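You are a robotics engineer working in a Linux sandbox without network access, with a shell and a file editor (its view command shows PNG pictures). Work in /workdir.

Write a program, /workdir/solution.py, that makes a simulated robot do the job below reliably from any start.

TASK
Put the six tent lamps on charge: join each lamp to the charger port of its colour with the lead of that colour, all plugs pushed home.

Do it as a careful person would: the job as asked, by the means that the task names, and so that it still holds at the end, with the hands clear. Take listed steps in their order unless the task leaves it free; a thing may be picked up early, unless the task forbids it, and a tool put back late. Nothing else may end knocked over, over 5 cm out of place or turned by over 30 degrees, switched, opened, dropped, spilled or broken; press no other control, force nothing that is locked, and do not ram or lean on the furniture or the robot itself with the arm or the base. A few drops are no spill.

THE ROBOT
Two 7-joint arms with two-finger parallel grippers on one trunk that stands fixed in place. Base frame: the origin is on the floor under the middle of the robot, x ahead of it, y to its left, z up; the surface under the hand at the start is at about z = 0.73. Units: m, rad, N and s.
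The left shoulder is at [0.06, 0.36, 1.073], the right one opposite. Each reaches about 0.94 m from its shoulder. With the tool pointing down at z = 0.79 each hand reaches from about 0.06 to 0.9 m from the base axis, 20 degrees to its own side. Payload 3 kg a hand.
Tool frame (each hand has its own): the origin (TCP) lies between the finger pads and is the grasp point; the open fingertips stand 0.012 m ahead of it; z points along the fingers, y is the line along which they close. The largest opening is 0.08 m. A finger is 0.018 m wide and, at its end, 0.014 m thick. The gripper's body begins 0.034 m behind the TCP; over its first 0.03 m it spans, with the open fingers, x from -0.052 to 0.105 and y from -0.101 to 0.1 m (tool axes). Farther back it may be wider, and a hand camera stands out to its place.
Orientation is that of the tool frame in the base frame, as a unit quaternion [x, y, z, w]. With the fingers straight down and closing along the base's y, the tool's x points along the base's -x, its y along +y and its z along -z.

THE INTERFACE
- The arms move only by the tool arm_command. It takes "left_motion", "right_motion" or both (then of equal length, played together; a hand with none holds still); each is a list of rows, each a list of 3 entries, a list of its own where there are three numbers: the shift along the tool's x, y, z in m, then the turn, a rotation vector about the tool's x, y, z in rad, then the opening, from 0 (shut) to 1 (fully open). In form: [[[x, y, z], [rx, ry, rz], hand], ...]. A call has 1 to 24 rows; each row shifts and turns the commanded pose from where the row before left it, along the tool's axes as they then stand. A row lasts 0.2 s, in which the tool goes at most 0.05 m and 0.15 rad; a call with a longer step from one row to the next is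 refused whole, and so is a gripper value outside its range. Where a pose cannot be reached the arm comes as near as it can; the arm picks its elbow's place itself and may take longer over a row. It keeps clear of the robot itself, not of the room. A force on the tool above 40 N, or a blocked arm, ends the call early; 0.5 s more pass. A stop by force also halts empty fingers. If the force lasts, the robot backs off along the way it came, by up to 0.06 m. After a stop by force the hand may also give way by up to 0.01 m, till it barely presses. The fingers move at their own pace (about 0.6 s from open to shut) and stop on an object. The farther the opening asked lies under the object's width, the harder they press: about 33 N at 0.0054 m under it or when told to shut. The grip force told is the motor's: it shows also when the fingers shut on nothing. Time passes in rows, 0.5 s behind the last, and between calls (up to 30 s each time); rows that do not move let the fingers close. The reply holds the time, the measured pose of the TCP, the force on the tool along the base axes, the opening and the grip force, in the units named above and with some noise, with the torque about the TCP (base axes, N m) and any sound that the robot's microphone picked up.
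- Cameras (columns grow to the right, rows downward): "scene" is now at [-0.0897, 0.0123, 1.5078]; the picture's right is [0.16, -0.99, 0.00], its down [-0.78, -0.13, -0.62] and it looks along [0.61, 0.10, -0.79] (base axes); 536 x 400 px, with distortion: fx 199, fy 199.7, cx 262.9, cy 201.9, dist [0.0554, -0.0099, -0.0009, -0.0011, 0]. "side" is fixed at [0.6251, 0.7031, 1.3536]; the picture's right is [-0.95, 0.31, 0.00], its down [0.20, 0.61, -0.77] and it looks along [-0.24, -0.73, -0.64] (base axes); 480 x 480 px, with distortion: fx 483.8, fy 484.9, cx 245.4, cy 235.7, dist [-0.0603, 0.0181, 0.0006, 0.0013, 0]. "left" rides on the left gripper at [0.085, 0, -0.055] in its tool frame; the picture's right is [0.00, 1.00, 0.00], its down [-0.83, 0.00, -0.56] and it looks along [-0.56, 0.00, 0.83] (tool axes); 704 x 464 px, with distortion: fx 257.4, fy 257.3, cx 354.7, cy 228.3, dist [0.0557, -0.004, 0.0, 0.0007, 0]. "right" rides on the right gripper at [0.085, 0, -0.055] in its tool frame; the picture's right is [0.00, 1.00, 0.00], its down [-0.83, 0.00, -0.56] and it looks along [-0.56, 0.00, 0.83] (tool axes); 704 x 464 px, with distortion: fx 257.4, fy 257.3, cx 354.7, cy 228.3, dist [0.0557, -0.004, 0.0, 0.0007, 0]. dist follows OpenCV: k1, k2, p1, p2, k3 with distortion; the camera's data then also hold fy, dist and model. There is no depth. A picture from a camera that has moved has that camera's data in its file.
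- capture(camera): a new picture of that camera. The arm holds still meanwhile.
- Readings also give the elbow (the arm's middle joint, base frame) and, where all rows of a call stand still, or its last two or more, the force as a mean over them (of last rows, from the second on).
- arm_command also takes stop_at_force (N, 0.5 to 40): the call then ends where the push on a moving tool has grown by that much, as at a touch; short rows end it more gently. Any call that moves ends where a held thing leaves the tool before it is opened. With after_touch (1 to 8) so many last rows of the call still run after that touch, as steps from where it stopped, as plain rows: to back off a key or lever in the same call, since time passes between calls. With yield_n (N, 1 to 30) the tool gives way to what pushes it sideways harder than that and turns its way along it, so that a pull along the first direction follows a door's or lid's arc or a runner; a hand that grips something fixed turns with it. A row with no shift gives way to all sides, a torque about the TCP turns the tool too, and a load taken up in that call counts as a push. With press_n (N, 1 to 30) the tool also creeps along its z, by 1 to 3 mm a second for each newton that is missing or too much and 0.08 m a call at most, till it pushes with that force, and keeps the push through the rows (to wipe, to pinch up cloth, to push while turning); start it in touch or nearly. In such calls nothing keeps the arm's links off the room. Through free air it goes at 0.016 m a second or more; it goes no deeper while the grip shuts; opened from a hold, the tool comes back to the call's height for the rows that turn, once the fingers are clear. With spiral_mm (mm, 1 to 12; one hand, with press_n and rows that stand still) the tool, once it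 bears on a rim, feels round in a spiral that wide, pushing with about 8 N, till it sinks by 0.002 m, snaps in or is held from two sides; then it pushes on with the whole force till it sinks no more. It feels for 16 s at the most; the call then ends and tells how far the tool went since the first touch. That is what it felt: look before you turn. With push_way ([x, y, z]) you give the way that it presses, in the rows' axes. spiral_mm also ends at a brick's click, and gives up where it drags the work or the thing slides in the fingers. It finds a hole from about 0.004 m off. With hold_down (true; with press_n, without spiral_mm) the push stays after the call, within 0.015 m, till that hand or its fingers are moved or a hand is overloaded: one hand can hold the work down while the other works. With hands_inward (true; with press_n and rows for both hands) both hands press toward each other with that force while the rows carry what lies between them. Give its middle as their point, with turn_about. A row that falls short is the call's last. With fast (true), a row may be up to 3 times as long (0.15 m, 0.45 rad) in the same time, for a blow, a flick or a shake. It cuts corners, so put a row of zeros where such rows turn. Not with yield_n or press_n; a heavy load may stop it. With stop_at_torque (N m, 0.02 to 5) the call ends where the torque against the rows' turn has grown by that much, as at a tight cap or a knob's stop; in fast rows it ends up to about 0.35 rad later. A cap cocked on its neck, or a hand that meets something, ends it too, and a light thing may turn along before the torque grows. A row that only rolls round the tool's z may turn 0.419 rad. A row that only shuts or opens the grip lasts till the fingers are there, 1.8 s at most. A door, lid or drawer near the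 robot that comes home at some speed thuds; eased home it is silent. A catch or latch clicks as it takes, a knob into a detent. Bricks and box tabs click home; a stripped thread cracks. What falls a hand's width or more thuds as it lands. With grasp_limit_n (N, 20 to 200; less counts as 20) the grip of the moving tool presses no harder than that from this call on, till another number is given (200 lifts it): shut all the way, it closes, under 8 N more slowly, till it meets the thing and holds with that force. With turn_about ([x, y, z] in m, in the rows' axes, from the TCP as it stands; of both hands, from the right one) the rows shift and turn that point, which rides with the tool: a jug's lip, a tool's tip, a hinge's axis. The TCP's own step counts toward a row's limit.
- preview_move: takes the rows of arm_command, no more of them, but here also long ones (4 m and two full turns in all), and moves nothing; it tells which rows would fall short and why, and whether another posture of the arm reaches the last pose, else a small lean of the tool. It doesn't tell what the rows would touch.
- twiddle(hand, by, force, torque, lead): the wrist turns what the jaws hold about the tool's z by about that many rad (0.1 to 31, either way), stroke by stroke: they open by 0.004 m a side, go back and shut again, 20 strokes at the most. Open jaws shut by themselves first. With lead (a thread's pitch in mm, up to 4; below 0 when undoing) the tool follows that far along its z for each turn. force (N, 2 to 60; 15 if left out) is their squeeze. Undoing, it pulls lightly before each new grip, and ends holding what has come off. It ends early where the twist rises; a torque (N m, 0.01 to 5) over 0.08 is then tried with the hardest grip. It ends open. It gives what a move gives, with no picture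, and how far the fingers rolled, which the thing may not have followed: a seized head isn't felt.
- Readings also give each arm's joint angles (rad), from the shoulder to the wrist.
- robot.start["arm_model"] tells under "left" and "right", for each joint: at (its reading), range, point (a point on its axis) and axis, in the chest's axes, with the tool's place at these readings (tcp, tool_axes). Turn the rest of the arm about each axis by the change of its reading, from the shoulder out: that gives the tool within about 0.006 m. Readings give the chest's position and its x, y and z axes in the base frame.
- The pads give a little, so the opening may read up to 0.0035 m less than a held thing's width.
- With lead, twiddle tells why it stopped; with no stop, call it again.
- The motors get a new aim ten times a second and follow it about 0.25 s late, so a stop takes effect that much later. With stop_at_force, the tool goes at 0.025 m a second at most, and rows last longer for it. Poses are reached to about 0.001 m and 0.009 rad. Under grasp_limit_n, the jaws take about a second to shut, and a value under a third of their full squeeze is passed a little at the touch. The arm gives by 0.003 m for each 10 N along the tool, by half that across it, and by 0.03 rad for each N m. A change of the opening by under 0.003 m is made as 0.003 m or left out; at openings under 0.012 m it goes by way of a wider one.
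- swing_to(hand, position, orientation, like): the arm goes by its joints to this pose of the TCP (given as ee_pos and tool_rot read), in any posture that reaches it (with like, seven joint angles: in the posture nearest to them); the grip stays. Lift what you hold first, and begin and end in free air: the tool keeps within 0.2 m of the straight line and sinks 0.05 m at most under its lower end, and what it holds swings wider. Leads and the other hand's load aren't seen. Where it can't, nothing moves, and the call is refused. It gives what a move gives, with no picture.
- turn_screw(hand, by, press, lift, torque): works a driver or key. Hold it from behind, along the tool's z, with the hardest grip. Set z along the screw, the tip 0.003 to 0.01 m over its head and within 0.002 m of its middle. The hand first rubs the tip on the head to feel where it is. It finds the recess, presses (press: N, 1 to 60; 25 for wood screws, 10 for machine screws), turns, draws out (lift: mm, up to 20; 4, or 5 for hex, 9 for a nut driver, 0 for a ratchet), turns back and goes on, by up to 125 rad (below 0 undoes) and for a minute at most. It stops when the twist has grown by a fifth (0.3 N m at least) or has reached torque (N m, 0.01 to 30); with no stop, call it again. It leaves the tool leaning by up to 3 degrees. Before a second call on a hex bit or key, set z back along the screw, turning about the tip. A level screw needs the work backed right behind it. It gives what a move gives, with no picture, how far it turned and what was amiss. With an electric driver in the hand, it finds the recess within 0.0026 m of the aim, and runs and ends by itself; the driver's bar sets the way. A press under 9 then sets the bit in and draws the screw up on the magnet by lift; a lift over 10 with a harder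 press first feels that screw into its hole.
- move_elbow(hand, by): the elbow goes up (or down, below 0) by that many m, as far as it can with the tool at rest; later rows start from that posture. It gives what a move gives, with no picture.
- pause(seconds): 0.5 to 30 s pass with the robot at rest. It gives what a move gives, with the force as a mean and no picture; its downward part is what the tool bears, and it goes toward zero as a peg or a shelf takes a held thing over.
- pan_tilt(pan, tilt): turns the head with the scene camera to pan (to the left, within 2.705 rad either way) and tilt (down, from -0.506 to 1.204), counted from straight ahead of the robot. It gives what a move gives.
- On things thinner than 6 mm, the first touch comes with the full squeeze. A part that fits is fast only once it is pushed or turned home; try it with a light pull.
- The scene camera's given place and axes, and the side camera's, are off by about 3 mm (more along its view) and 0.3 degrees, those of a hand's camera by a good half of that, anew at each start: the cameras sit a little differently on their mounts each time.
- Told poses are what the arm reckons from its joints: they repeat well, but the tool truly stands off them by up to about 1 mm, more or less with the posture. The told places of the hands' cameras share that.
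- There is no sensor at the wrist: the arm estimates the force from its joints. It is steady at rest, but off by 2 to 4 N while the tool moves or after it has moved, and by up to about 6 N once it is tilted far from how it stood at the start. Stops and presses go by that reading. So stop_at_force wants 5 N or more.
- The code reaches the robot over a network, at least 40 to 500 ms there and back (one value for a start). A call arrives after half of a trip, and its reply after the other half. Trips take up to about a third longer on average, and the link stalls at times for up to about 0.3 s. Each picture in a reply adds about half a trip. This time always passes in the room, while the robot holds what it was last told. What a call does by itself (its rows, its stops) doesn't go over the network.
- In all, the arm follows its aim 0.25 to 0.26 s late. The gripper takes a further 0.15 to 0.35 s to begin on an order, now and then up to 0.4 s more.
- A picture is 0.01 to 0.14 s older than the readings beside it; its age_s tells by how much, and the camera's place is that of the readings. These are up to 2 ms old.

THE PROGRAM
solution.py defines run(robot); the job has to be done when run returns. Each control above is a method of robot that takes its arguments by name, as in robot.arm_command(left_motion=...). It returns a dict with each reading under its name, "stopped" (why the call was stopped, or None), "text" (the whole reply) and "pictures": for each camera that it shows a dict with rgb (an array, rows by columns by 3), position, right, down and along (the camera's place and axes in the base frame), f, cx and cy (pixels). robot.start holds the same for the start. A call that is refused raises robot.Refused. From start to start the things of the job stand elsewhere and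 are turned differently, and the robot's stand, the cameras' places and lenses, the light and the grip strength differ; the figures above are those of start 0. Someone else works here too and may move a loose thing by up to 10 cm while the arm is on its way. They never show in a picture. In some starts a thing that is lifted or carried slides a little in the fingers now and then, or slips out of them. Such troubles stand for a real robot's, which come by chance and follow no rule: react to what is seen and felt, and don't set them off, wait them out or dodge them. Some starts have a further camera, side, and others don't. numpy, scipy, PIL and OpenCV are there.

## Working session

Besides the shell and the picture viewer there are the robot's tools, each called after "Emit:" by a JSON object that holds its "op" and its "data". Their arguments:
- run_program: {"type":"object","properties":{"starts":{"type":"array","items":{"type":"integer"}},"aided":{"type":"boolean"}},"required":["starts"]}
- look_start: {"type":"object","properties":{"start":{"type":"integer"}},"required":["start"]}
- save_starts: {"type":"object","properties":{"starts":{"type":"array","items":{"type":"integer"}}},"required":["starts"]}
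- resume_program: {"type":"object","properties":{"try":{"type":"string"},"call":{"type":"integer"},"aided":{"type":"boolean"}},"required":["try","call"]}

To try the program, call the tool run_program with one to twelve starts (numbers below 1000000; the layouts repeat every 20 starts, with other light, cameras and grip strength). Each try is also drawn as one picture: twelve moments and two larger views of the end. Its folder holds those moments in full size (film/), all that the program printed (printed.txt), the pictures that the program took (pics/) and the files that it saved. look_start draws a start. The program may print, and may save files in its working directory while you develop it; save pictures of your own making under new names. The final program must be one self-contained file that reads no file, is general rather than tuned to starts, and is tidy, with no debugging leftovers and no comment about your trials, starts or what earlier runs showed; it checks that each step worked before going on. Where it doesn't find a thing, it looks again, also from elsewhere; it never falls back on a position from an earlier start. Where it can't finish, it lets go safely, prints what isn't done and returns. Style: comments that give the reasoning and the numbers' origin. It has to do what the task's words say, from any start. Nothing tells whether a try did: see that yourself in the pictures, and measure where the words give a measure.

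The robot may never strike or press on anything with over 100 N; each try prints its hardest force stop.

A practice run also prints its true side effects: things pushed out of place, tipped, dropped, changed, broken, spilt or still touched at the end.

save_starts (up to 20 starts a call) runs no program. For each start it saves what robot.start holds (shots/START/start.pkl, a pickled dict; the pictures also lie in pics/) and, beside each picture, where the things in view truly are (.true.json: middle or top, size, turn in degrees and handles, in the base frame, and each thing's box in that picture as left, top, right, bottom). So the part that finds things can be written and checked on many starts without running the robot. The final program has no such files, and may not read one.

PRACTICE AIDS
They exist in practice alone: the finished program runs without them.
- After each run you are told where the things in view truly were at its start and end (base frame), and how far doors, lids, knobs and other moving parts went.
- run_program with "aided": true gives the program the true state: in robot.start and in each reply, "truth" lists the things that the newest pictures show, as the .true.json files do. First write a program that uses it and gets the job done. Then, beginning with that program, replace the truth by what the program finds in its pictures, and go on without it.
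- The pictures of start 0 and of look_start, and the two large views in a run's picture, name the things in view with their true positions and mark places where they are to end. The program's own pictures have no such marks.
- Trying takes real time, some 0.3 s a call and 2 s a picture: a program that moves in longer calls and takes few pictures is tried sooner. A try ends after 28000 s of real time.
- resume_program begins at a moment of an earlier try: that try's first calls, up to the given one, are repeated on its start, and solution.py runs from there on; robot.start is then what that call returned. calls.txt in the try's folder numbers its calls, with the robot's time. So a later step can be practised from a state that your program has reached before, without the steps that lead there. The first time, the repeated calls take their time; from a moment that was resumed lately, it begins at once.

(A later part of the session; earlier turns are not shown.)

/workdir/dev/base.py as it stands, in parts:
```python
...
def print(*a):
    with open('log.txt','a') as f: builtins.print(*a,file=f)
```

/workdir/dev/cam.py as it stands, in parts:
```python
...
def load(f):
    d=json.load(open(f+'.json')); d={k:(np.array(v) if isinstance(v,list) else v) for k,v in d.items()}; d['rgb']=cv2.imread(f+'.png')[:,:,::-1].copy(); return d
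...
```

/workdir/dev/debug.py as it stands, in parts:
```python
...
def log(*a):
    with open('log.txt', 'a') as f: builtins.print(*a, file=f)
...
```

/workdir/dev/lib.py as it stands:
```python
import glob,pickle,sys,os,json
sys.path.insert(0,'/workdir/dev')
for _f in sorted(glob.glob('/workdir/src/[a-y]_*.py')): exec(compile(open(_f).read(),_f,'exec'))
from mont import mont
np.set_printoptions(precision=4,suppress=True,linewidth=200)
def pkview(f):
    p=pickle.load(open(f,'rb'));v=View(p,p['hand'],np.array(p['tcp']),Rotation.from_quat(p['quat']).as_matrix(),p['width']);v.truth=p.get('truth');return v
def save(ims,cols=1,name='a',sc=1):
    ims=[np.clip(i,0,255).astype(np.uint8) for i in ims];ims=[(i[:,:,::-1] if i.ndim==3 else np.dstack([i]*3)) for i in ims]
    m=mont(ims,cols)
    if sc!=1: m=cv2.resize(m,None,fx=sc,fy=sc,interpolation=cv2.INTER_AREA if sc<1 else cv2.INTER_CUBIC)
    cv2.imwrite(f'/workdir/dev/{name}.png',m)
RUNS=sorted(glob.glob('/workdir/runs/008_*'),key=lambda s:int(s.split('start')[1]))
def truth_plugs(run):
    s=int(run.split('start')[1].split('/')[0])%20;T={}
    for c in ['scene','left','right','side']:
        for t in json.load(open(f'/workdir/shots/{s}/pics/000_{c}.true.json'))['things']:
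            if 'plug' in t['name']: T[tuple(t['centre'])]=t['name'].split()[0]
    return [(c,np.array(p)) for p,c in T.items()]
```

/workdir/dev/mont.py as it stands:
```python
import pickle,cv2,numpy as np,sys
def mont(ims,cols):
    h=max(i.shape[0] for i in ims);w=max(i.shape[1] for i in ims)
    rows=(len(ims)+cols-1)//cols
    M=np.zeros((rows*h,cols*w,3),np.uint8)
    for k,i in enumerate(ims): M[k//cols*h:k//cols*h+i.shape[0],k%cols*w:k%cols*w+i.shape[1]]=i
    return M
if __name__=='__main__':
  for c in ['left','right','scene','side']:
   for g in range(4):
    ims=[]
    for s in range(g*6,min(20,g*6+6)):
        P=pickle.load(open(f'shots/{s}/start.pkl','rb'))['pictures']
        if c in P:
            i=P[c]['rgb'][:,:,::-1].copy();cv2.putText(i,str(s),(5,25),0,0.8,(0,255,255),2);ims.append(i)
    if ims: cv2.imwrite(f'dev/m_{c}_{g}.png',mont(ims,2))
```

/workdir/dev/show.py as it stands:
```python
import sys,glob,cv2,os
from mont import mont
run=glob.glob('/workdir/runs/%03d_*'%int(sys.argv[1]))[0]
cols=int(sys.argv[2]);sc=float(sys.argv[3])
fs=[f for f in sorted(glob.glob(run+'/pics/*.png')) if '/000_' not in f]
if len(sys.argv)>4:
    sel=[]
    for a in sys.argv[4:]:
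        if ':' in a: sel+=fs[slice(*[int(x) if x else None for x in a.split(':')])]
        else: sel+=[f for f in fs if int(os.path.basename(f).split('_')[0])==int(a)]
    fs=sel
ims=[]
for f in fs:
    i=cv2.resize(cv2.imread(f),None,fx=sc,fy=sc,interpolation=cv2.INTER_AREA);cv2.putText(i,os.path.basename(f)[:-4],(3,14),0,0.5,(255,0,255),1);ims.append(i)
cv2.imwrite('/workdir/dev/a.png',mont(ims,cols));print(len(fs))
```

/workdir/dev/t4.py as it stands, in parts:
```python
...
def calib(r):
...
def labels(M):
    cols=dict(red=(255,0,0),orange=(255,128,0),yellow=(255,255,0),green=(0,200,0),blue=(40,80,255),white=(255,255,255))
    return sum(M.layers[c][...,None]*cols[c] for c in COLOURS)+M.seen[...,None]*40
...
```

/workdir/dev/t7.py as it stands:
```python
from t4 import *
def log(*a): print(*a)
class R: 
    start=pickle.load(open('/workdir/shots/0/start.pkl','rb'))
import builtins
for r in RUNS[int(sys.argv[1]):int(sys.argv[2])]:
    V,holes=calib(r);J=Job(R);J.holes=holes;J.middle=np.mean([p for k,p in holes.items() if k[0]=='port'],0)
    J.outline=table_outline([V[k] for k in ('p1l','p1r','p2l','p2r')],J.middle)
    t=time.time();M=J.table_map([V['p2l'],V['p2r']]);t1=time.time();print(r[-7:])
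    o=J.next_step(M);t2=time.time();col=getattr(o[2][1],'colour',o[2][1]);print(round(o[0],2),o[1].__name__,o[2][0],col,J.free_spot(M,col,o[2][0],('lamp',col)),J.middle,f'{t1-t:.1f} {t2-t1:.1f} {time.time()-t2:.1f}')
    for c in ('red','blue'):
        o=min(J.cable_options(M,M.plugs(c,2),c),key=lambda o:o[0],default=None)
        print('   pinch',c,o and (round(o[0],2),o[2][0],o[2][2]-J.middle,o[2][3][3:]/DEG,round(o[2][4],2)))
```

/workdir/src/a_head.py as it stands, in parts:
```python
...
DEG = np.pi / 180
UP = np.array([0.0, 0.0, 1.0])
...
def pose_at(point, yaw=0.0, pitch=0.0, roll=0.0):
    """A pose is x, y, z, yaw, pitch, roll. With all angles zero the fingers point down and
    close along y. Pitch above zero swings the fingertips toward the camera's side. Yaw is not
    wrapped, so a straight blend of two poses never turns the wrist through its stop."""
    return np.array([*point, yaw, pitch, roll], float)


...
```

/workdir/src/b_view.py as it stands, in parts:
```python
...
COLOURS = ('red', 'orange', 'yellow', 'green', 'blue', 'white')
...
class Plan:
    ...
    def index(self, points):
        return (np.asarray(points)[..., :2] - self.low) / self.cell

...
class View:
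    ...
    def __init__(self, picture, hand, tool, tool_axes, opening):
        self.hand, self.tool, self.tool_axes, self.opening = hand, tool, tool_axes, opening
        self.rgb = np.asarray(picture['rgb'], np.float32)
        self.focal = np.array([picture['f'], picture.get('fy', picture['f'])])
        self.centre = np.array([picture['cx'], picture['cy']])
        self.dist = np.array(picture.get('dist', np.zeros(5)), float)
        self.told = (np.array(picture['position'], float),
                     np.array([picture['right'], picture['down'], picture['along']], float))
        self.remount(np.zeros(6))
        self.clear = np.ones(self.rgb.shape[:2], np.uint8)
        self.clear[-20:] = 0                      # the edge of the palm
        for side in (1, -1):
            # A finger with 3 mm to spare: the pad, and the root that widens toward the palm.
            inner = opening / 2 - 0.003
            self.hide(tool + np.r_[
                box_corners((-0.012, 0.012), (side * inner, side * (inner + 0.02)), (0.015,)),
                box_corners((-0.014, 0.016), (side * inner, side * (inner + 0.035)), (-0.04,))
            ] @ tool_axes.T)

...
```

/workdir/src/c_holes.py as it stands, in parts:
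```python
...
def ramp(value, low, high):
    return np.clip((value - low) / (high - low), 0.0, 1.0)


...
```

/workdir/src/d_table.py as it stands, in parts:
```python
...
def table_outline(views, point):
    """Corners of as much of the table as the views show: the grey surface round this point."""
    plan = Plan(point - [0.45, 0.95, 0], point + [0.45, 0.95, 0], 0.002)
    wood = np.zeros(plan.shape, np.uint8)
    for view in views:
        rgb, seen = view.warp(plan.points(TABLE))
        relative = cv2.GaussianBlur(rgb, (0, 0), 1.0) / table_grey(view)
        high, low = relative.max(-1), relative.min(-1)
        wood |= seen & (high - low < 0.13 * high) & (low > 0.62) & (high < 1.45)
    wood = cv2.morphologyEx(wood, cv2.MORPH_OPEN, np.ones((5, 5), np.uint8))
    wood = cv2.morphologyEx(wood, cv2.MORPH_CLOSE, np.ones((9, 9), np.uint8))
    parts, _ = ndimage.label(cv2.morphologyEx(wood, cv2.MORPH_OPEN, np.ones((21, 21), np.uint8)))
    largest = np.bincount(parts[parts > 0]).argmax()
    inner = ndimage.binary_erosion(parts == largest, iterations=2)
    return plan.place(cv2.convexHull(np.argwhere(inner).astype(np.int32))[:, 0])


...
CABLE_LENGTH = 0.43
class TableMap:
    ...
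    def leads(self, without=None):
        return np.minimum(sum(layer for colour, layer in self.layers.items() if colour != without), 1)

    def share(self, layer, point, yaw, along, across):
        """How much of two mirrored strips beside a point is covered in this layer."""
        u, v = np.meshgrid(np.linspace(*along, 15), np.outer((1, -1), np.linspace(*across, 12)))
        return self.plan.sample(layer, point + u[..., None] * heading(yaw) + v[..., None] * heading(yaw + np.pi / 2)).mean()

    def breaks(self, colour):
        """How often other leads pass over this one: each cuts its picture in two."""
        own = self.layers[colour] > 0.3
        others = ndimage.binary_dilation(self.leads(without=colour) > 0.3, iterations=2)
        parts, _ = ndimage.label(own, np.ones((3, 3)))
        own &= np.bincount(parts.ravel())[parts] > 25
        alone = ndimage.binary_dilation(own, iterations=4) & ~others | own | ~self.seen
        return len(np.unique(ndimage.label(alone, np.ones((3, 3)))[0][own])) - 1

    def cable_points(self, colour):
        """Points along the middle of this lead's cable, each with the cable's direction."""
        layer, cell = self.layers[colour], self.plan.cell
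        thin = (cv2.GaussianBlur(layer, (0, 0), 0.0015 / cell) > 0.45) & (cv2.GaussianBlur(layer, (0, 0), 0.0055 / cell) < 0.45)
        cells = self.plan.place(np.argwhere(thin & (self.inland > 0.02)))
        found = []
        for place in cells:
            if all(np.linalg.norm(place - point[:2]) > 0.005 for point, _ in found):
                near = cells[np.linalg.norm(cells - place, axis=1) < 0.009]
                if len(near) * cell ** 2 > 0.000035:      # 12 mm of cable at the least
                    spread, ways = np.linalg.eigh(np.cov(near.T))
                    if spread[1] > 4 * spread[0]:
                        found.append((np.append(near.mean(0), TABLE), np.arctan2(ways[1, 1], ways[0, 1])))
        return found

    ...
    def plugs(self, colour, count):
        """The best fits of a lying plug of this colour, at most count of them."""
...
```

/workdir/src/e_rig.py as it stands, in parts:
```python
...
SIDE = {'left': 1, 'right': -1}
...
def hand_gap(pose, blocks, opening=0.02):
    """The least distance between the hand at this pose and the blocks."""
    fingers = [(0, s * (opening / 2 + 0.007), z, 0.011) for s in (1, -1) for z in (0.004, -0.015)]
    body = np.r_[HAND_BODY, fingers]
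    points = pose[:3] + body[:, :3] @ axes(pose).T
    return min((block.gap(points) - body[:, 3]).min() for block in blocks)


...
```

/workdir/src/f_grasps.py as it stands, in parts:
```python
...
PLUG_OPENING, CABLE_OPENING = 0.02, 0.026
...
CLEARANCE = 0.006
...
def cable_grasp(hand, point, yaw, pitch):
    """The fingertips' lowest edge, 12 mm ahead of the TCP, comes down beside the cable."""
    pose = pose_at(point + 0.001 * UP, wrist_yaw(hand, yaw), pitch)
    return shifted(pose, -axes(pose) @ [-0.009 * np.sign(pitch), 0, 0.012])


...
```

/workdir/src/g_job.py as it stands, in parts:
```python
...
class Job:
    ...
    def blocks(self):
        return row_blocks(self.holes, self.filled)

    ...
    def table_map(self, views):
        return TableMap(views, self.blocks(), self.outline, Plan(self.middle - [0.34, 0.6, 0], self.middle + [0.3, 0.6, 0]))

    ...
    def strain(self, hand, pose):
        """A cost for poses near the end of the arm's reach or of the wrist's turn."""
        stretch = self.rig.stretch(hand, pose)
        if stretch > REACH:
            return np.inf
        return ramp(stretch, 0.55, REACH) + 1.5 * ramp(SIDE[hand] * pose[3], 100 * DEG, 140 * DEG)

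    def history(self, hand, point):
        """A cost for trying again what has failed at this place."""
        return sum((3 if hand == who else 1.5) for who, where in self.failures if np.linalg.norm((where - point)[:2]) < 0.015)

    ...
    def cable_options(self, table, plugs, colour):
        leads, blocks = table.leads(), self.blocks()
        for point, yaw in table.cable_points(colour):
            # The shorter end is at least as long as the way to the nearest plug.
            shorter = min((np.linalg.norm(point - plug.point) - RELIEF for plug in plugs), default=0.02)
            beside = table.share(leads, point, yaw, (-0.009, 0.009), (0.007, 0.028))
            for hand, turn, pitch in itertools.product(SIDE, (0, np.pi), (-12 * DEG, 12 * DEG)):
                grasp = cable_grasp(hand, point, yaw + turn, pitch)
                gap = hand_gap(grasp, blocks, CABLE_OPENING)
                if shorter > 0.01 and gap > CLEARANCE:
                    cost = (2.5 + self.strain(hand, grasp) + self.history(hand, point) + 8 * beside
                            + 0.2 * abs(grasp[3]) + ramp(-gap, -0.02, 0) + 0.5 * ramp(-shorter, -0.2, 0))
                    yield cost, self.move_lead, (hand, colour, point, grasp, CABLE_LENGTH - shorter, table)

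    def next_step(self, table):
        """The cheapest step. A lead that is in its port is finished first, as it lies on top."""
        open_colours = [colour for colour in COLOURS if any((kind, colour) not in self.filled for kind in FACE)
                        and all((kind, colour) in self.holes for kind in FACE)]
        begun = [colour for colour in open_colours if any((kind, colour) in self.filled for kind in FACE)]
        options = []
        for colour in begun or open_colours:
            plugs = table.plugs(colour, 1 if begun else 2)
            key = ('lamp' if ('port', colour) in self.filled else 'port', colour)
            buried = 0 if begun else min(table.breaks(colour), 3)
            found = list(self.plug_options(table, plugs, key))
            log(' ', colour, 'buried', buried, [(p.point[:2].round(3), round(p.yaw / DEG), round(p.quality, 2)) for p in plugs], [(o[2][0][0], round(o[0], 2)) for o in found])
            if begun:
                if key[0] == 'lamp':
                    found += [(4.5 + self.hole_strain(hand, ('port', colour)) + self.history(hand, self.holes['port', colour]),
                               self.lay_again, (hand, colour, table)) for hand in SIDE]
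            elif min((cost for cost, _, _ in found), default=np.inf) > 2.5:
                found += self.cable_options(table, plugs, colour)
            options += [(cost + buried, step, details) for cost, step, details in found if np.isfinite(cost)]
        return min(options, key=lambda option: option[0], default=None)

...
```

```bash
cd /workdir/dev && echo "def log(*a): print(*a)" >> lib.py && python3 t7.py 0 5 | sed 's/np.float64//g; s/array//g'
```

```text
_start1
  red buried 2 [(([ 0.515, -0.084]), 75, (0.94)), (([ 0.482, -0.076]), 76, (0.92))] []
  orange buried 3 [(([ 0.401, -0.025]), 87, (0.91)), (([ 0.435, -0.027]), 87, (0.88))] [('l', (0.98)), ('r', (0.81)), ('l', (2.8)), ('r', (2.51))]
  yellow buried 1 [(([0.335, 0.174]), -66, (0.94)), (([0.366, 0.188]), -66, (0.93))] [('l', (0.75)), ('r', (0.84)), ('l', (0.78)), ('r', (1.01))]
  green buried 1 [(([0.343, 0.03 ]), 110, (0.93)), (([0.375, 0.042]), 111, (0.92))] [('l', (0.18)), ('r', (0.23)), ('l', (0.17)), ('r', (0.22))]
  blue buried 0 [(([0.516, 0.153]), -81, (0.96)), (([0.482, 0.149]), -82, (0.96))] []
  white buried 3 [(([0.418, 0.043]), -87, (0.9)), (([0.452, 0.045]), -87, (0.86))] [('l', (0.21)), ('r', (0.52))]
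1.17 connect left green (([0.3747, 0.0721, 0.7365]), -1.9198621771937625) [0.5799 0.052  0.799 ] 0.6 1.7 0.2
   pinch red ((2.51), 'right', ([-0.1352, -0.3573, -0.069 ]), ([  3.3447, -12.    ,   0.    ]), (0.22))
   pinch blue ((2.51), 'left', ([-0.1099,  0.3329, -0.069 ]), ([  1.5194, -12.    ,   0.    ]), (0.22))
_start2
  red buried 0 [(([ 0.716, -0.007]), 94, (0.95)), (([ 0.682, -0.009]), 94, (0.95))] []
  orange buried 2 [(([ 0.623, -0.082]), 57, (0.93)), (([ 0.651, -0.101]), 60, (0.91))] [('l', (1.62)), ('r', (1.3)), ('l', (inf)), ('r', (1.25))]
  yellow buried 2 [(([0.584, 0.096]), -91, (0.94)), (([0.551, 0.098]), -90, (0.92))] [('l', (0.55)), ('r', (inf)), ('l', (0.56)), ('r', (inf))]
  green buried 2 [(([ 0.565, -0.049]), 95, (0.96)), (([ 0.534, -0.054]), 98, (0.95))] [('l', (inf)), ('r', (1.21)), ('l', (1.29)), ('r', (1.17))]
  white buried 2 [(([0.648, 0.175]), -74, (0.93)), (([0.617, 0.16 ]), -72, (0.92))] [('l', (0.83)), ('r', (inf)), ('l', (0.96)), ('r', (inf))]
2.55 connect left yellow (([0.5663, 0.1227, 0.7365]), 1.9198621771937625) [0.7765 0.0369 0.799 ] 0.5 1.0 0.2
   pinch red None
   pinch blue ((3.1), 'left', ([-0.0826,  0.3072, -0.069 ]), ([ 10.8498, -12.    ,   0.    ]), (0.22))
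_start3
  red buried 0 [(([ 0.539, -0.028]), 97, (0.95)), (([ 0.572, -0.024]), 97, (0.94))] []
  orange buried 1 [(([ 0.459, -0.065]), 82, (0.92)), (([ 0.492, -0.07 ]), 81, (0.91))] [('l', (0.69)), ('r', (0.17)), ('l', (0.86)), ('r', (0.2))]
  yellow buried 0 [(([0.414, 0.078]), -84, (0.92)), (([0.38 , 0.074]), -84, (0.92))] [('l', (0.36)), ('r', (0.82)), ('l', (0.3)), ('r', (0.64))]
  green buried 0 [(([ 0.419, -0.016]), 85, (0.96)), (([ 0.385, -0.012]), 85, (0.95))] [('l', (0.28)), ('r', (0.36)), ('l', (0.13)), ('r', (0.34))]
  blue buried 3 [(([0.564, 0.137]), -76, (0.95)), (([0.532, 0.13 ]), -76, (0.91))] []
  white buried 0 [(([0.461, 0.068]), -108, (0.84)), (([0.493, 0.058]), -108, (0.83))] [('l', (0.32)), ('r', (1.13))]
0.13 connect left green (([0.4375, 0.0099, 0.7365]), -1.9198621771937625) [0.6286 0.0497 0.799 ] 0.5 1.7 0.2
   pinch red ((3.21), 'right', ([-0.0834, -0.3061, -0.069 ]), ([-10.0955, -12.    ,   0.    ]), (0.23))
   pinch blue ((2.52), 'left', ([-0.132 ,  0.3146, -0.069 ]), ([  5.7143, -12.    ,   0.    ]), (0.22))
_start4
  red buried 0 [(([0.573, 0.061]), 92, (0.93)), (([0.539, 0.06 ]), 92, (0.93))] []
  orange buried 1 [(([0.463, 0.04 ]), 93, (0.92)), (([0.497, 0.041]), 93, (0.91))] [('l', (0.28)), ('r', (0.16))]
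  yellow buried 1 [(([0.39 , 0.264]), -85, (0.94)), (([0.423, 0.25 ]), -93, (0.93))] [('l', (0.14)), ('r', (inf)), ('l', (0.22)), ('r', (inf))]
  green buried 0 [(([0.418, 0.075]), 86, (0.95)), (([0.384, 0.078]), 87, (0.94))] [('l', (0.14)), ('r', (0.63)), ('l', (0.13)), ('r', (0.62))]
  blue buried 0 [(([0.541, 0.155]), -76, (0.96)), (([0.574, 0.165]), -75, (0.91))] []
  white buried 3 [(([0.508, 0.234]), -72, (0.95)), (([0.477, 0.222]), -74, (0.9))] [('l', (0.42)), ('r', (inf))]
0.13 connect left green (([0.4406, 0.1507, 0.7365]), -1.9198621771937625) [0.6307 0.1007 0.799 ] 0.5 1.4 0.2
   pinch red None
   pinch blue ((2.51), 'left', ([-0.1241,  0.2893, -0.069 ]), ([ -2.6407, -12.    ,   0.    ]), (0.22))
_start5
  red buried 0 [(([ 0.528, -0.108]), 88, (0.94)), (([ 0.562, -0.108]), 89, (0.94))] []
  orange buried 0 [(([ 0.433, -0.075]), 97, (0.95)), (([ 0.467, -0.07 ]), 97, (0.95))] [('l', (0.96)), ('r', (0.11)), ('l', (1.06)), ('r', (0.11))]
  yellow buried 1 [(([0.394, 0.066]), -88, (0.92)), (([0.415, 0.014]), -104, (0.91))] [('l', (0.16)), ('r', (0.54)), ('l', (0.19)), ('r', (0.51))]
  green buried 0 [(([ 0.413, -0.143]), 78, (0.96)), (([ 0.38 , -0.135]), 78, (0.95))] [('l', (0.9)), ('r', (0.21)), ('l', (0.73)), ('r', (0.18))]
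  blue buried 2 [(([0.528, 0.013]), -89, (0.94)), (([0.562, 0.014]), -84, (0.92))] []
  white buried 3 [(([0.464, 0.009]), -90, (0.91)), (([0.499, 0.011]), -89, (0.91))] [('l', (0.2)), ('r', (0.51))]
0.11 connect right orange (([ 0.4335, -0.066 ,  0.7365]), 1.9198621771937625) [ 0.6263 -0.046   0.799 ] 0.5 1.5 0.2
   pinch red ((2.8), 'right', ([-0.0869, -0.2946, -0.069 ]), ([ -3.1363, -12.    ,   0.    ]), (0.22))
   pinch blue ((2.63), 'left', ([-0.1008,  0.2951, -0.069 ]), ([  8.6928, -12.    ,   0.    ]), (0.22))
```

```bash
cd /workdir && python3 - <<'E'
s=open('src/d_table.py').read()
a=s.index('    def breaks');b=s.index('    def cable_points')
s=s[:a]+'''    def breaks(self, colour):
        """How often other leads pass over this one: each cuts its picture in two."""
        def solid(name):                          # without colour fringes, and without the white pins
            mask = cv2.GaussianBlur(self.layers[name], (0, 0), 1.0) > 0.35
            parts, _ = ndimage.label(mask, np.ones((3, 3)))
            return mask & (np.bincount(parts.ravel())[parts] > (110 if name == 'white' else 50))

        own = solid(colour)
        others = np.any([solid(name) for name in COLOURS if name != colour], axis=0)
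        joined = ndimage.binary_dilation(own, iterations=4) & ~ndimage.binary_dilation(others) | own
        parts, _ = ndimage.label(np.pad(joined | ~self.seen, 1, constant_values=True), np.ones((3, 3)))
        return max(len(np.unique(parts[1:-1, 1:-1][own])) - 1, 0)

'''+s[b:]
open('src/d_table.py','w').write(s)
s=open('src/f_grasps.py').read()
s=s.replace('''comes down beside the cable."""
    pose = pose_at(point + 0.001 * UP,''','''comes down on the table beside the cable."""
    pose = pose_at(point - 0.0005 * UP,''')
open('src/f_grasps.py','w').write(s)
s=open('src/g_job.py').read()
a=s.index("            beside = table.share(leads, point, yaw, (-0.009");b=s.index("    def next_step")
s=s[:a]+'''            for askew in (0, 25 * DEG, -25 * DEG) if shorter > 0.01 else ():
                beside = table.share(leads, point, yaw + askew, (-0.007, 0.007), (0.008, 0.028))
                for hand, turn, pitch in itertools.product(SIDE, (0, np.pi), (-12 * DEG, -21 * DEG)):
                    grasp = cable_grasp(hand, point, yaw + askew + turn, pitch)
                    cost = (2.5 + self.strain(hand, grasp) + self.history(hand, point) + 8 * beside + 0.5 * abs(askew)
                            + 0.2 * abs(grasp[3]) + 0.5 * abs(pitch) + 0.5 * ramp(-shorter, -0.2, 0))
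                    rated.append((cost, hand, point, grasp, CABLE_LENGTH - shorter))
        rated.sort(key=lambda entry: entry[0])
        gaps = ((hand_gap(entry[3], blocks, CABLE_OPENING), entry) for entry in rated if np.isfinite(entry[0]))
        for gap, (cost, hand, point, grasp, length) in itertools.islice((e for e in gaps if e[0] > CLEARANCE), 30):
            yield cost + ramp(-gap, -0.02, 0), self.move_lead, (hand, colour, point, grasp, length, table)

'''+s[b:]
s=s.replace("        leads, blocks = table.leads(), self.blocks()\n","        leads, blocks, rated = table.leads(), self.blocks(), []\n")
open('src/g_job.py','w').write(s)
E
cd dev; cat > t7.py <<'E'
from t4 import *
class R: 
    start=pickle.load(open('/workdir/shots/0/start.pkl','rb'))
for r in RUNS:
    V,holes=calib(r);J=Job(R);J.holes=holes;J.middle=np.mean([p for k,p in holes.items() if k[0]=='port'],0)
    J.outline=table_outline([V[k] for k in ('p1l','p1r','p2l','p2r')],J.middle)
    M=J.table_map([V['p2l'],V['p2r']]);t=time.time();s=r[-7:]+' '+' '.join(f'{c[0]}{M.breaks(c)}' for c in COLOURS)
    for c in ('red','blue'):
        o=min(J.cable_options(M,M.plugs(c,2),c),key=lambda o:o[0],default=None)
        s+=f' | {c} '+str(o and (round(o[0],2),o[2][0],(o[2][2]-J.middle)[:2].round(3),(o[2][3][3:5]/DEG).round(),round(hand_gap(o[2][3],J.blocks()),3)))
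    print(s,f'{time.time()-t:.1f}')
E
python3 t7.py | sed 's/np.float64//g; s/array//g'
```

```text
_start1 r2 o3 y1 g1 b0 w2 | red ((2.62), 'right', ([-0.135, -0.357]), ([  3., -12.]), (0.059)) | blue ((2.61), 'left', ([-0.11 ,  0.333]), ([  2., -12.]), (0.033)) 1.1
_start2 r0 o2 y2 g2 b0 w1 | red ((3.54), 'right', ([-0.072, -0.275]), ([ -5., -21.]), (0.009)) | blue ((2.72), 'left', ([-0.083,  0.307]), ([ 11., -21.]), (0.02)) 1.7
_start3 r0 o0 y0 g0 b4 w1 | red ((2.83), 'right', ([-0.083, -0.306]), ([-10., -21.]), (0.018)) | blue ((2.62), 'left', ([-0.132,  0.315]), ([  6., -12.]), (0.055)) 1.8
_start4 r0 o0 y1 g0 b0 w3 | red ((3.5), 'right', ([-0.077, -0.27 ]), ([ -9., -21.]), (0.01)) | blue ((2.61), 'left', ([-0.124,  0.289]), ([ -3., -12.]), (0.046)) 1.7
_start5 r0 o0 y1 g0 b2 w3 | red ((2.69), 'right', ([-0.087, -0.295]), ([ -3., -21.]), (0.025)) | blue ((2.64), 'left', ([-0.101,  0.295]), ([  9., -12.]), (0.026)) 1.8
_start6 r1 o3 y4 g1 b0 w1 | red ((2.86), 'right', ([-0.096, -0.241]), ([ 19., -21.]), (0.027)) | blue ((2.63), 'left', ([-0.129,  0.322]), ([ -6., -12.]), (0.052)) 1.5
_start9 r0 o1 y0 g0 b0 w3 | red ((2.62), 'right', ([-0.125, -0.292]), ([ -4., -12.]), (0.043)) | blue ((2.72), 'left', ([-0.089,  0.265]), ([ -3., -21.]), (0.019)) 1.7
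start10 r0 o0 y1 g0 b0 w1 | red ((2.69), 'right', ([-0.081, -0.3  ]), ([ -1., -21.]), (0.021)) | blue ((2.76), 'left', ([-0.082,  0.286]), ([ 14., -21.]), (0.019)) 2.1
start11 r0 o0 y1 g0 b0 w1 | red ((2.75), 'right', ([-0.088, -0.335]), ([-14., -21.]), (0.02)) | blue ((2.93), 'left', ([-0.08 ,  0.261]), ([ -1., -21.]), (0.015)) 2.0
start12 r0 o1 y0 g0 b0 w0 | red ((2.89), 'right', ([-0.082, -0.361]), ([ -4., -21.]), (0.016)) | blue ((3.4), 'left', ([-0.076,  0.296]), ([  4., -21.]), (0.011)) 2.0
start18 r1 o3 y0 g2 b0 w0 | red ((2.93), 'right', ([-0.099, -0.334]), ([ 18., -12.]), (0.02)) | blue ((2.63), 'left', ([-0.116,  0.279]), ([ -7., -12.]), (0.038)) 1.4
start19 r0 o4 y3 g0 b2 w1 | red ((3.25), 'right', ([-0.073, -0.29 ]), ([ -3., -21.]), (0.009)) | blue ((2.86), 'left', ([-0.107,  0.291]), ([  2., -12.]), (0.03)) 2.0
```

```bash
cd /workdir/dev; cat > t8.py <<'E'
from t4 import *
class R: 
    start=pickle.load(open('/workdir/shots/0/start.pkl','rb'))
ims=[]
for r in [RUNS[i] for i in (0,1,3,6)]:
    V,holes=calib(r);J=Job(R);J.holes=holes;J.middle=np.mean([p for k,p in holes.items() if k[0]=='port'],0)
    J.outline=table_outline([V[k] for k in ('p1l','p1r','p2l','p2r')],J.middle)
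    M=J.table_map([V['p2l'],V['p2r']]);ims.append(labels(M)[:,:] if len(ims)<2 else labels(M)[:330])
save([i[:,150:1050] for i in ims[:2]],2);save([i[:,150:1050] for i in ims[2:]],2,'b')
a=cv2.imread('a.png');b=cv2.imread('b.png');cv2.imwrite('a.png',np.r_[a,b])
E
python3 t8.py
```

```text
(no output)
```

View /workdir/dev/a.png

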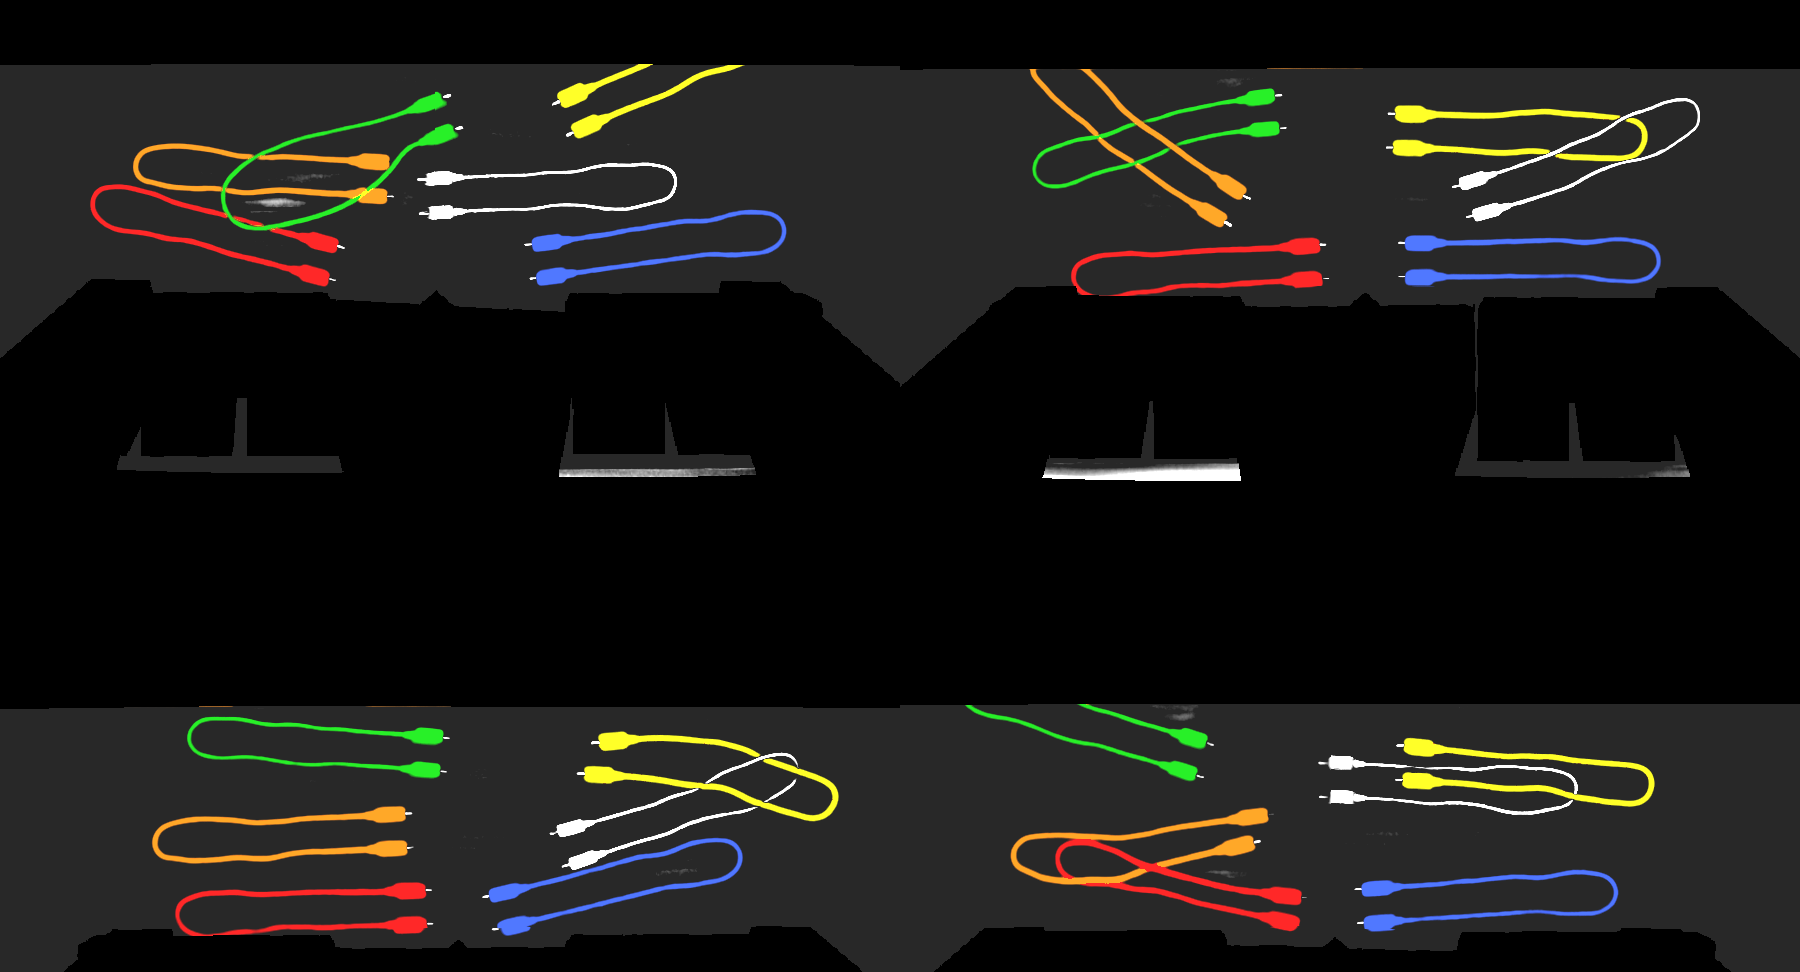

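```bash
cd /workdir && python3 - <<'E'
s=open('src/d_table.py').read()
s=s.replace("        return max(len(np.unique(parts[1:-1, 1:-1][own])) - 1, 0)","        return max(len(np.unique(parts[1:-1, 1:-1][own & ndimage.binary_dilation(others, iterations=4)])) - 1, 0)")
s=s.replace("inner = ndimage.binary_erosion(parts == largest, iterations=2)","inner = ndimage.binary_erosion(parts == largest, iterations=3)")
open('src/d_table.py','w').write(s)
s=open('src/b_view.py').read()
s=s.replace("self.clear[-20:] = 0 ","self.clear[-36:] = 0 ")
open('src/b_view.py','w').write(s)
E
cat > dev/build.sh <<'E'
cd /workdir; cat src/[a-y]_*.py dev/debug.py > solution.py; for l in "$@"; do echo "$l" >> solution.py; done; python3 -m py_compile solution.py && rm -rf __pycache__
E
bash dev/build.sh "SNAPS = True" "ROUNDS = 4"
```

```text
(no output)
```

Emit:
{"op": "run_program", "data": {"starts": [0]}}

```text
start 0: the program ran to its end; ended at 225 s after 125 calls; force stops 0; side effects: none; picture: runs/013_start0/film.png
truly, at the start (base frame, m): red lead middle [0.539, -0.05, 0.733]; red plug middle [0.534, 0.084, 0.736], turned 53.0 degrees; red plug middle [0.568, 0.082, 0.736], turned 122.0 degrees; yellow lead middle [0.377, 0.317, 0.733]; yellow plug middle [0.39, 0.184, 0.736], turned 154.0 degrees; yellow plug middle [0.423, 0.191, 0.736], turned 155.0 degrees; green lead middle [0.388, -0.038, 0.733]; green plug middle [0.385, 0.096, 0.736], turned 76.0 degrees; green plug middle [0.418, 0.093, 0.736], turned 104.0 degrees; blue lead middle [0.559, 0.311, 0.733]; blue plug middle [0.544, 0.179, 0.736], turned 22.0 degrees; blue plug middle [0.572, 0.178, 0.736], turned 9.0 degrees; orange lead middle [0.501, -0.172, 0.733]; orange plug middle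 [0.474, -0.04, 0.736], turned 105.0 degrees; orange plug middle [0.508, -0.038, 0.737], turned -84.0 degrees; white lead middle [0.508, 0.312, 0.733]
truly, at the end (base frame, m): red lead middle [0.539, -0.05, 0.733]; red plug middle [0.534, 0.084, 0.736], turned 53.0 degrees; red plug middle [0.568, 0.082, 0.736], turned 122.0 degrees; yellow lead middle [0.377, 0.317, 0.733]; yellow plug middle [0.39, 0.184, 0.736], turned 154.0 degrees; yellow plug middle [0.423, 0.191, 0.736], turned -104.0 degrees; green lead middle [0.695, 0.208, 0.825]; green plug middle [0.635, 0.184, 0.814], turned -90.0 degrees; green plug middle [0.631, 0.268, 0.838], turned 91.0 degrees; blue lead middle [0.56, 0.311, 0.733]; blue plug middle [0.544, 0.179, 0.736], turned 29.0 degrees; blue plug middle [0.572, 0.177, 0.736], turned 12.0 degrees; orange lead middle [0.501, -0.172, 0.733]; orange plug middle [0.474, -0.04, 0.736], turned 105.0 degrees; orange plug middle [0.508, -0.038, 0.737], turned -84.0 degrees; white lead middle [0.508, 0.312, 0.733]
green lead: the plug did not snap home
not done: [('port', 'red'), ('lamp', 'red'), ('port', 'orange'), ('lamp', 'orange'), ('port', 'yellow'), ('lamp', 'yellow'), ('port', 'blue'), ('lamp', 'blue'), ('port', 'white'), ('lamp', 'white')]
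```

```bash
cd /workdir; cat > dev/lg.sh <<'E'
# usage: lg.sh RUN [grep pattern]
for d in /workdir/runs/$1*; do echo "== $(basename $d)"; sed 's/np.float64//g; s/array//g' $d/log.txt | grep -E "${2:-STEP|SETBACK|home|hover|hole|REFUSED|out of reach}" | cut -c1-${3:-200}; done
E
bash dev/lg.sh 013 'STEP|SETBACK|home|hover|hole|spot|snap |REFUSED|out of reach|press_n|elbow|green bur' 520; cd dev; python3 show.py 13 5 0.75 $(grep 'snap ' ../runs/013_start0/log.txt | grep -v home | awk '{print $3}' | head -14)
```

```text
== 013_start0
  green buried 0 [(([0.386, 0.094]), 86, (0.9)), (([0.419, 0.091]), 86, (0.88))] [('l', (0.3)), ('r', (0.77)), ('l', (0.36)), ('r', (0.83))]
STEP connect left green 0.3 call 9
spot [0.4457 0.1126 0.7365] -110.0
   snap hang 18
   snap over 20
   snap touch 22
   snap laid 24
   #25 t=41 move_elbow left el[-0.04  0.15  1.3 ] q[-0.8 -0.9  1.1  2.5  0.8  1.3 -0.2] 
hover ('port', 'green') NOT SEEN
   #31 t=51/131 l [0.6262 0.1838 0.8198 | 0 -47 0] e[-0.6  1.2 -8.4] F[0.6, -0.2, 5.6] w0.0124 q[-1.5 -1.3  2.   2.1  2.4  0.4 -1.1] {'press_n': 24, 'spiral_mm': 5} ['the left tool went since the first touch: [-0.0009, -0.0002, -0.0053]', 'heard: snap', 'stopped in row 2 (left hand): it sank and bears again, or is held from two sides; the commanded pose is now the measured one']
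home ('port', 'green') [ 0.5  1.3 -6. ] tip [12.9 -0.  25.5] True
   snap in 34
  green buried 0 [(([0.466, 0.127]), -134, (0.95))] []
STEP lay_again left green 4.5 call 39
   #41 t=69 move_elbow left el[0.04 0.14 1.31] q[-1.1 -0.8  1.3  2.3  0.8  1.2 -0.2] 
spot [0.4257 0.1126 0.7365] -110.0
   snap hang 49
   snap over 51
   snap touch 53
   snap laid 55
hover ('port', 'green') NOT SEEN
   #61 t=106/261 l [0.6251 0.1838 0.8183 | 0 -47 -0] e[-1.7  1.2 -9.9] F[0.2, 1.3, 4.7] w0.0124 q[-1.4 -1.4  2.   2.2  2.4  0.5 -0.9] {'press_n': 24, 'spiral_mm': 5} ['the left tool went since the first touch: [-0.0013, 0.0003, -0.003]', 'stopped in row 2 (left hand): it sank and bears again, or is held from two sides; the commanded pose is now the measured one']
home ('port', 'green') [-0.9  1.1 -7.6] tip [12.9 -0.  25.5] False
   #62 t=113/298 l [0.6253 0.1839 0.8186 | 0 -47 -0] e[0.2 0.1 0.3] F[0.8, 0.8, 5.5] w0.0124 q[-1.4 -1.5  2.   2.2  2.4  0.5 -0.9] {'press_n': 30, 'spiral_mm': 5} ['the left tool went since the first touch: [0.0002, 0.0001, 0.0004]', 'stopped in row 2 (left hand): it sank and bears again, or is held from two sides; the commanded pose is now the measured one']
home ('port', 'green') [-0.4  1.1 -7.2] tip [12.9 -0.  25.5] False
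SETBACK the plug did not snap home
  green buried 0 [(([0.471, 0.116]), -148, (0.94)), (([0.43 , 0.118]), -95, (0.93))] [('l', (0.16)), ('r', (1.5))]
STEP connect left green 0.16 call 71
spot [0.4257 0.1126 0.7365] -110.0
   snap hang 80
   snap over 82
   snap touch 84
   snap laid 86
   #87 t=163 move_elbow left el[-0.06  0.17  1.3 ] q[-0.7 -0.9  1.   2.6  0.8  1.3 -0.2] 
hover ('port', 'green') [3.5 0.7 0. ]
   #93 t=173/423 l [0.6243 0.1838 0.8173 | 0 -47 -0] e[ -0.2   1.2 -11. ] F[0.9, 0.3, 3.0] w0.0124 q[-1.5 -1.3  2.   2.1  2.5  0.4 -1.2] {'press_n': 24, 'spiral_mm': 5} ['the left tool went since the first touch: [-0.0003, 0.0, -0.0074]', 'heard: snap', 'stopped in row 2 (left hand): it sank and bears again, or is held from two sides; the commanded pose is now the measured one']
home ('port', 'green') [ 0.8  1.2 -8.6] tip [11.4  0.  27.3] True
   snap in 96
  green buried 0 [(([0.424, 0.102]), -159, (0.91))] [('l', (0.19)), ('r', (1.82))]
STEP connect left green 0.19 call 101
   #108 t=199 move_elbow left el[0.04 0.14 1.31] q[-1.1 -0.8  1.3  2.2  0.8  1.3 -0.1] 
   snap behind 111
hover ('lamp', 'green') [1.3 0.  0. ]
   #117 t=214/522 l [0.6215 0.2683 0.8423 | 0 -46 -0] e[  0.2   1.  -11.1] F[0.3, 1.0, 6.1] w0.0124 q[-1.6 -1.1  2.   2.2  2.5  0.5 -1.5] {'press_n': 24, 'spiral_mm': 5} ['the left tool went since the first touch: [0.0001, 0.0002, -0.0075]', 'heard: snap', 'stopped in row 2 (left hand): it sank and bears again, or is held from two sides; the commanded pose is now the measured one']
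home ('lamp', 'green') [ 0.8  1.1 -8.9] tip [12.9 -0.  25.8] True
   snap in 120
1
```

View /workdir/dev/a.png

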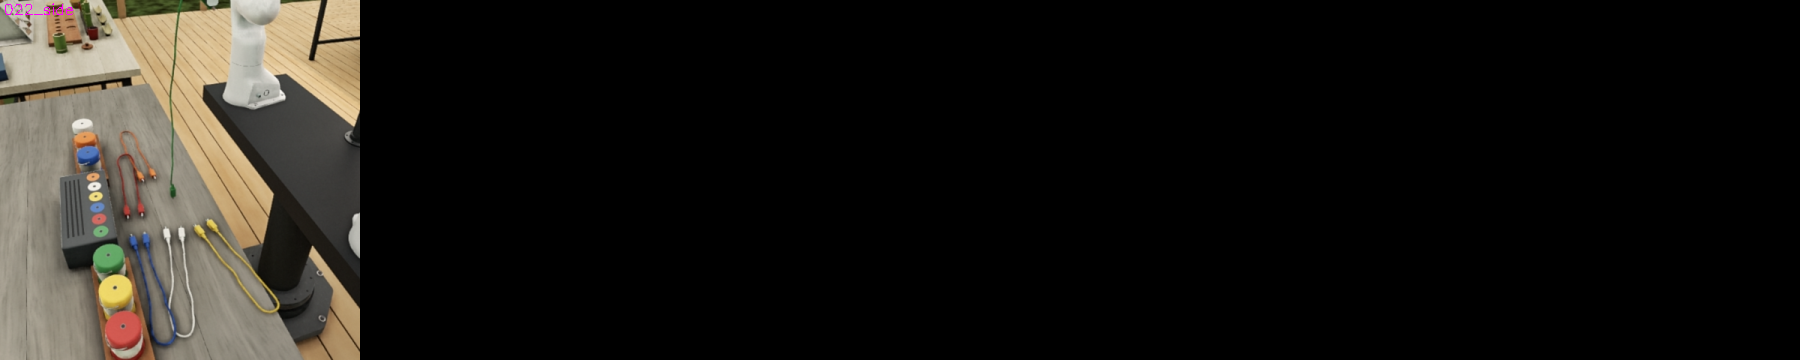

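```bash
cd /workdir; ls runs/013_start0/pics/*.png | xargs -n1 basename | tr '\n' ' '; cat > dev/cams.py <<'E'
import sys,glob,cv2,os
from mont import mont
# cams.py RUNGLOB pattern cols scale [slice] [crop x0,y0,x1,y1]
run=glob.glob('/workdir/runs/'+sys.argv[1]+'*')[0]
fs=[f for f in sorted(glob.glob(run+'/pics/*'+sys.argv[2]+'*.png')) if '/000_' not in f]
if len(sys.argv)>5:
    fs=[f for a in sys.argv[5].split(',') for f in (fs[slice(*[int(x) if x else None for x in a.split(':')])] if ':' in a else [g for g in fs if int(os.path.basename(g).split('_')[0])==int(a)])]
ims=[];sc=float(sys.argv[4])
for f in fs:
    i=cv2.imread(f)
    if len(sys.argv)>6: x0,y0,x1,y1=map(int,sys.argv[6].split(','));i=i[y0:y1,x0:x1]
    i=cv2.resize(i,None,fx=sc,fy=sc,interpolation=cv2.INTER_AREA);cv2.putText(i,os.path.basename(f)[:-4],(3,14),0,0.5,(255,0,255),1);ims.append(i)
cv2.imwrite('/workdir/dev/a.png',mont(ims,int(sys.argv[3])));print(len(fs))
E
cd dev; python3 cams.py 013 side 6 0.9 : 0,60,330,440
```

```text
000_left.png 000_right.png 000_scene.png 000_side.png 002_left.png 003_right.png 006_left.png 007_right.png 009_left.png 010_right.png 013_left.png 022_side.png 025_side.png 027_side.png 030_side.png 035_left.png 042_side.png 047_left.png 048_right.png 061_side.png 064_side.png 066_side.png 069_side.png 072_left.png 089_left.png 090_right.png 093_left.png 101_side.png 103_side.png 106_side.png 108_side.png 112_left.png 119_side.png 124_left.png 125_right.png 128_left.png 134_left.png 137_side.png 140_left.png 147_side.png 152_left.png 153_right.png 16
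```

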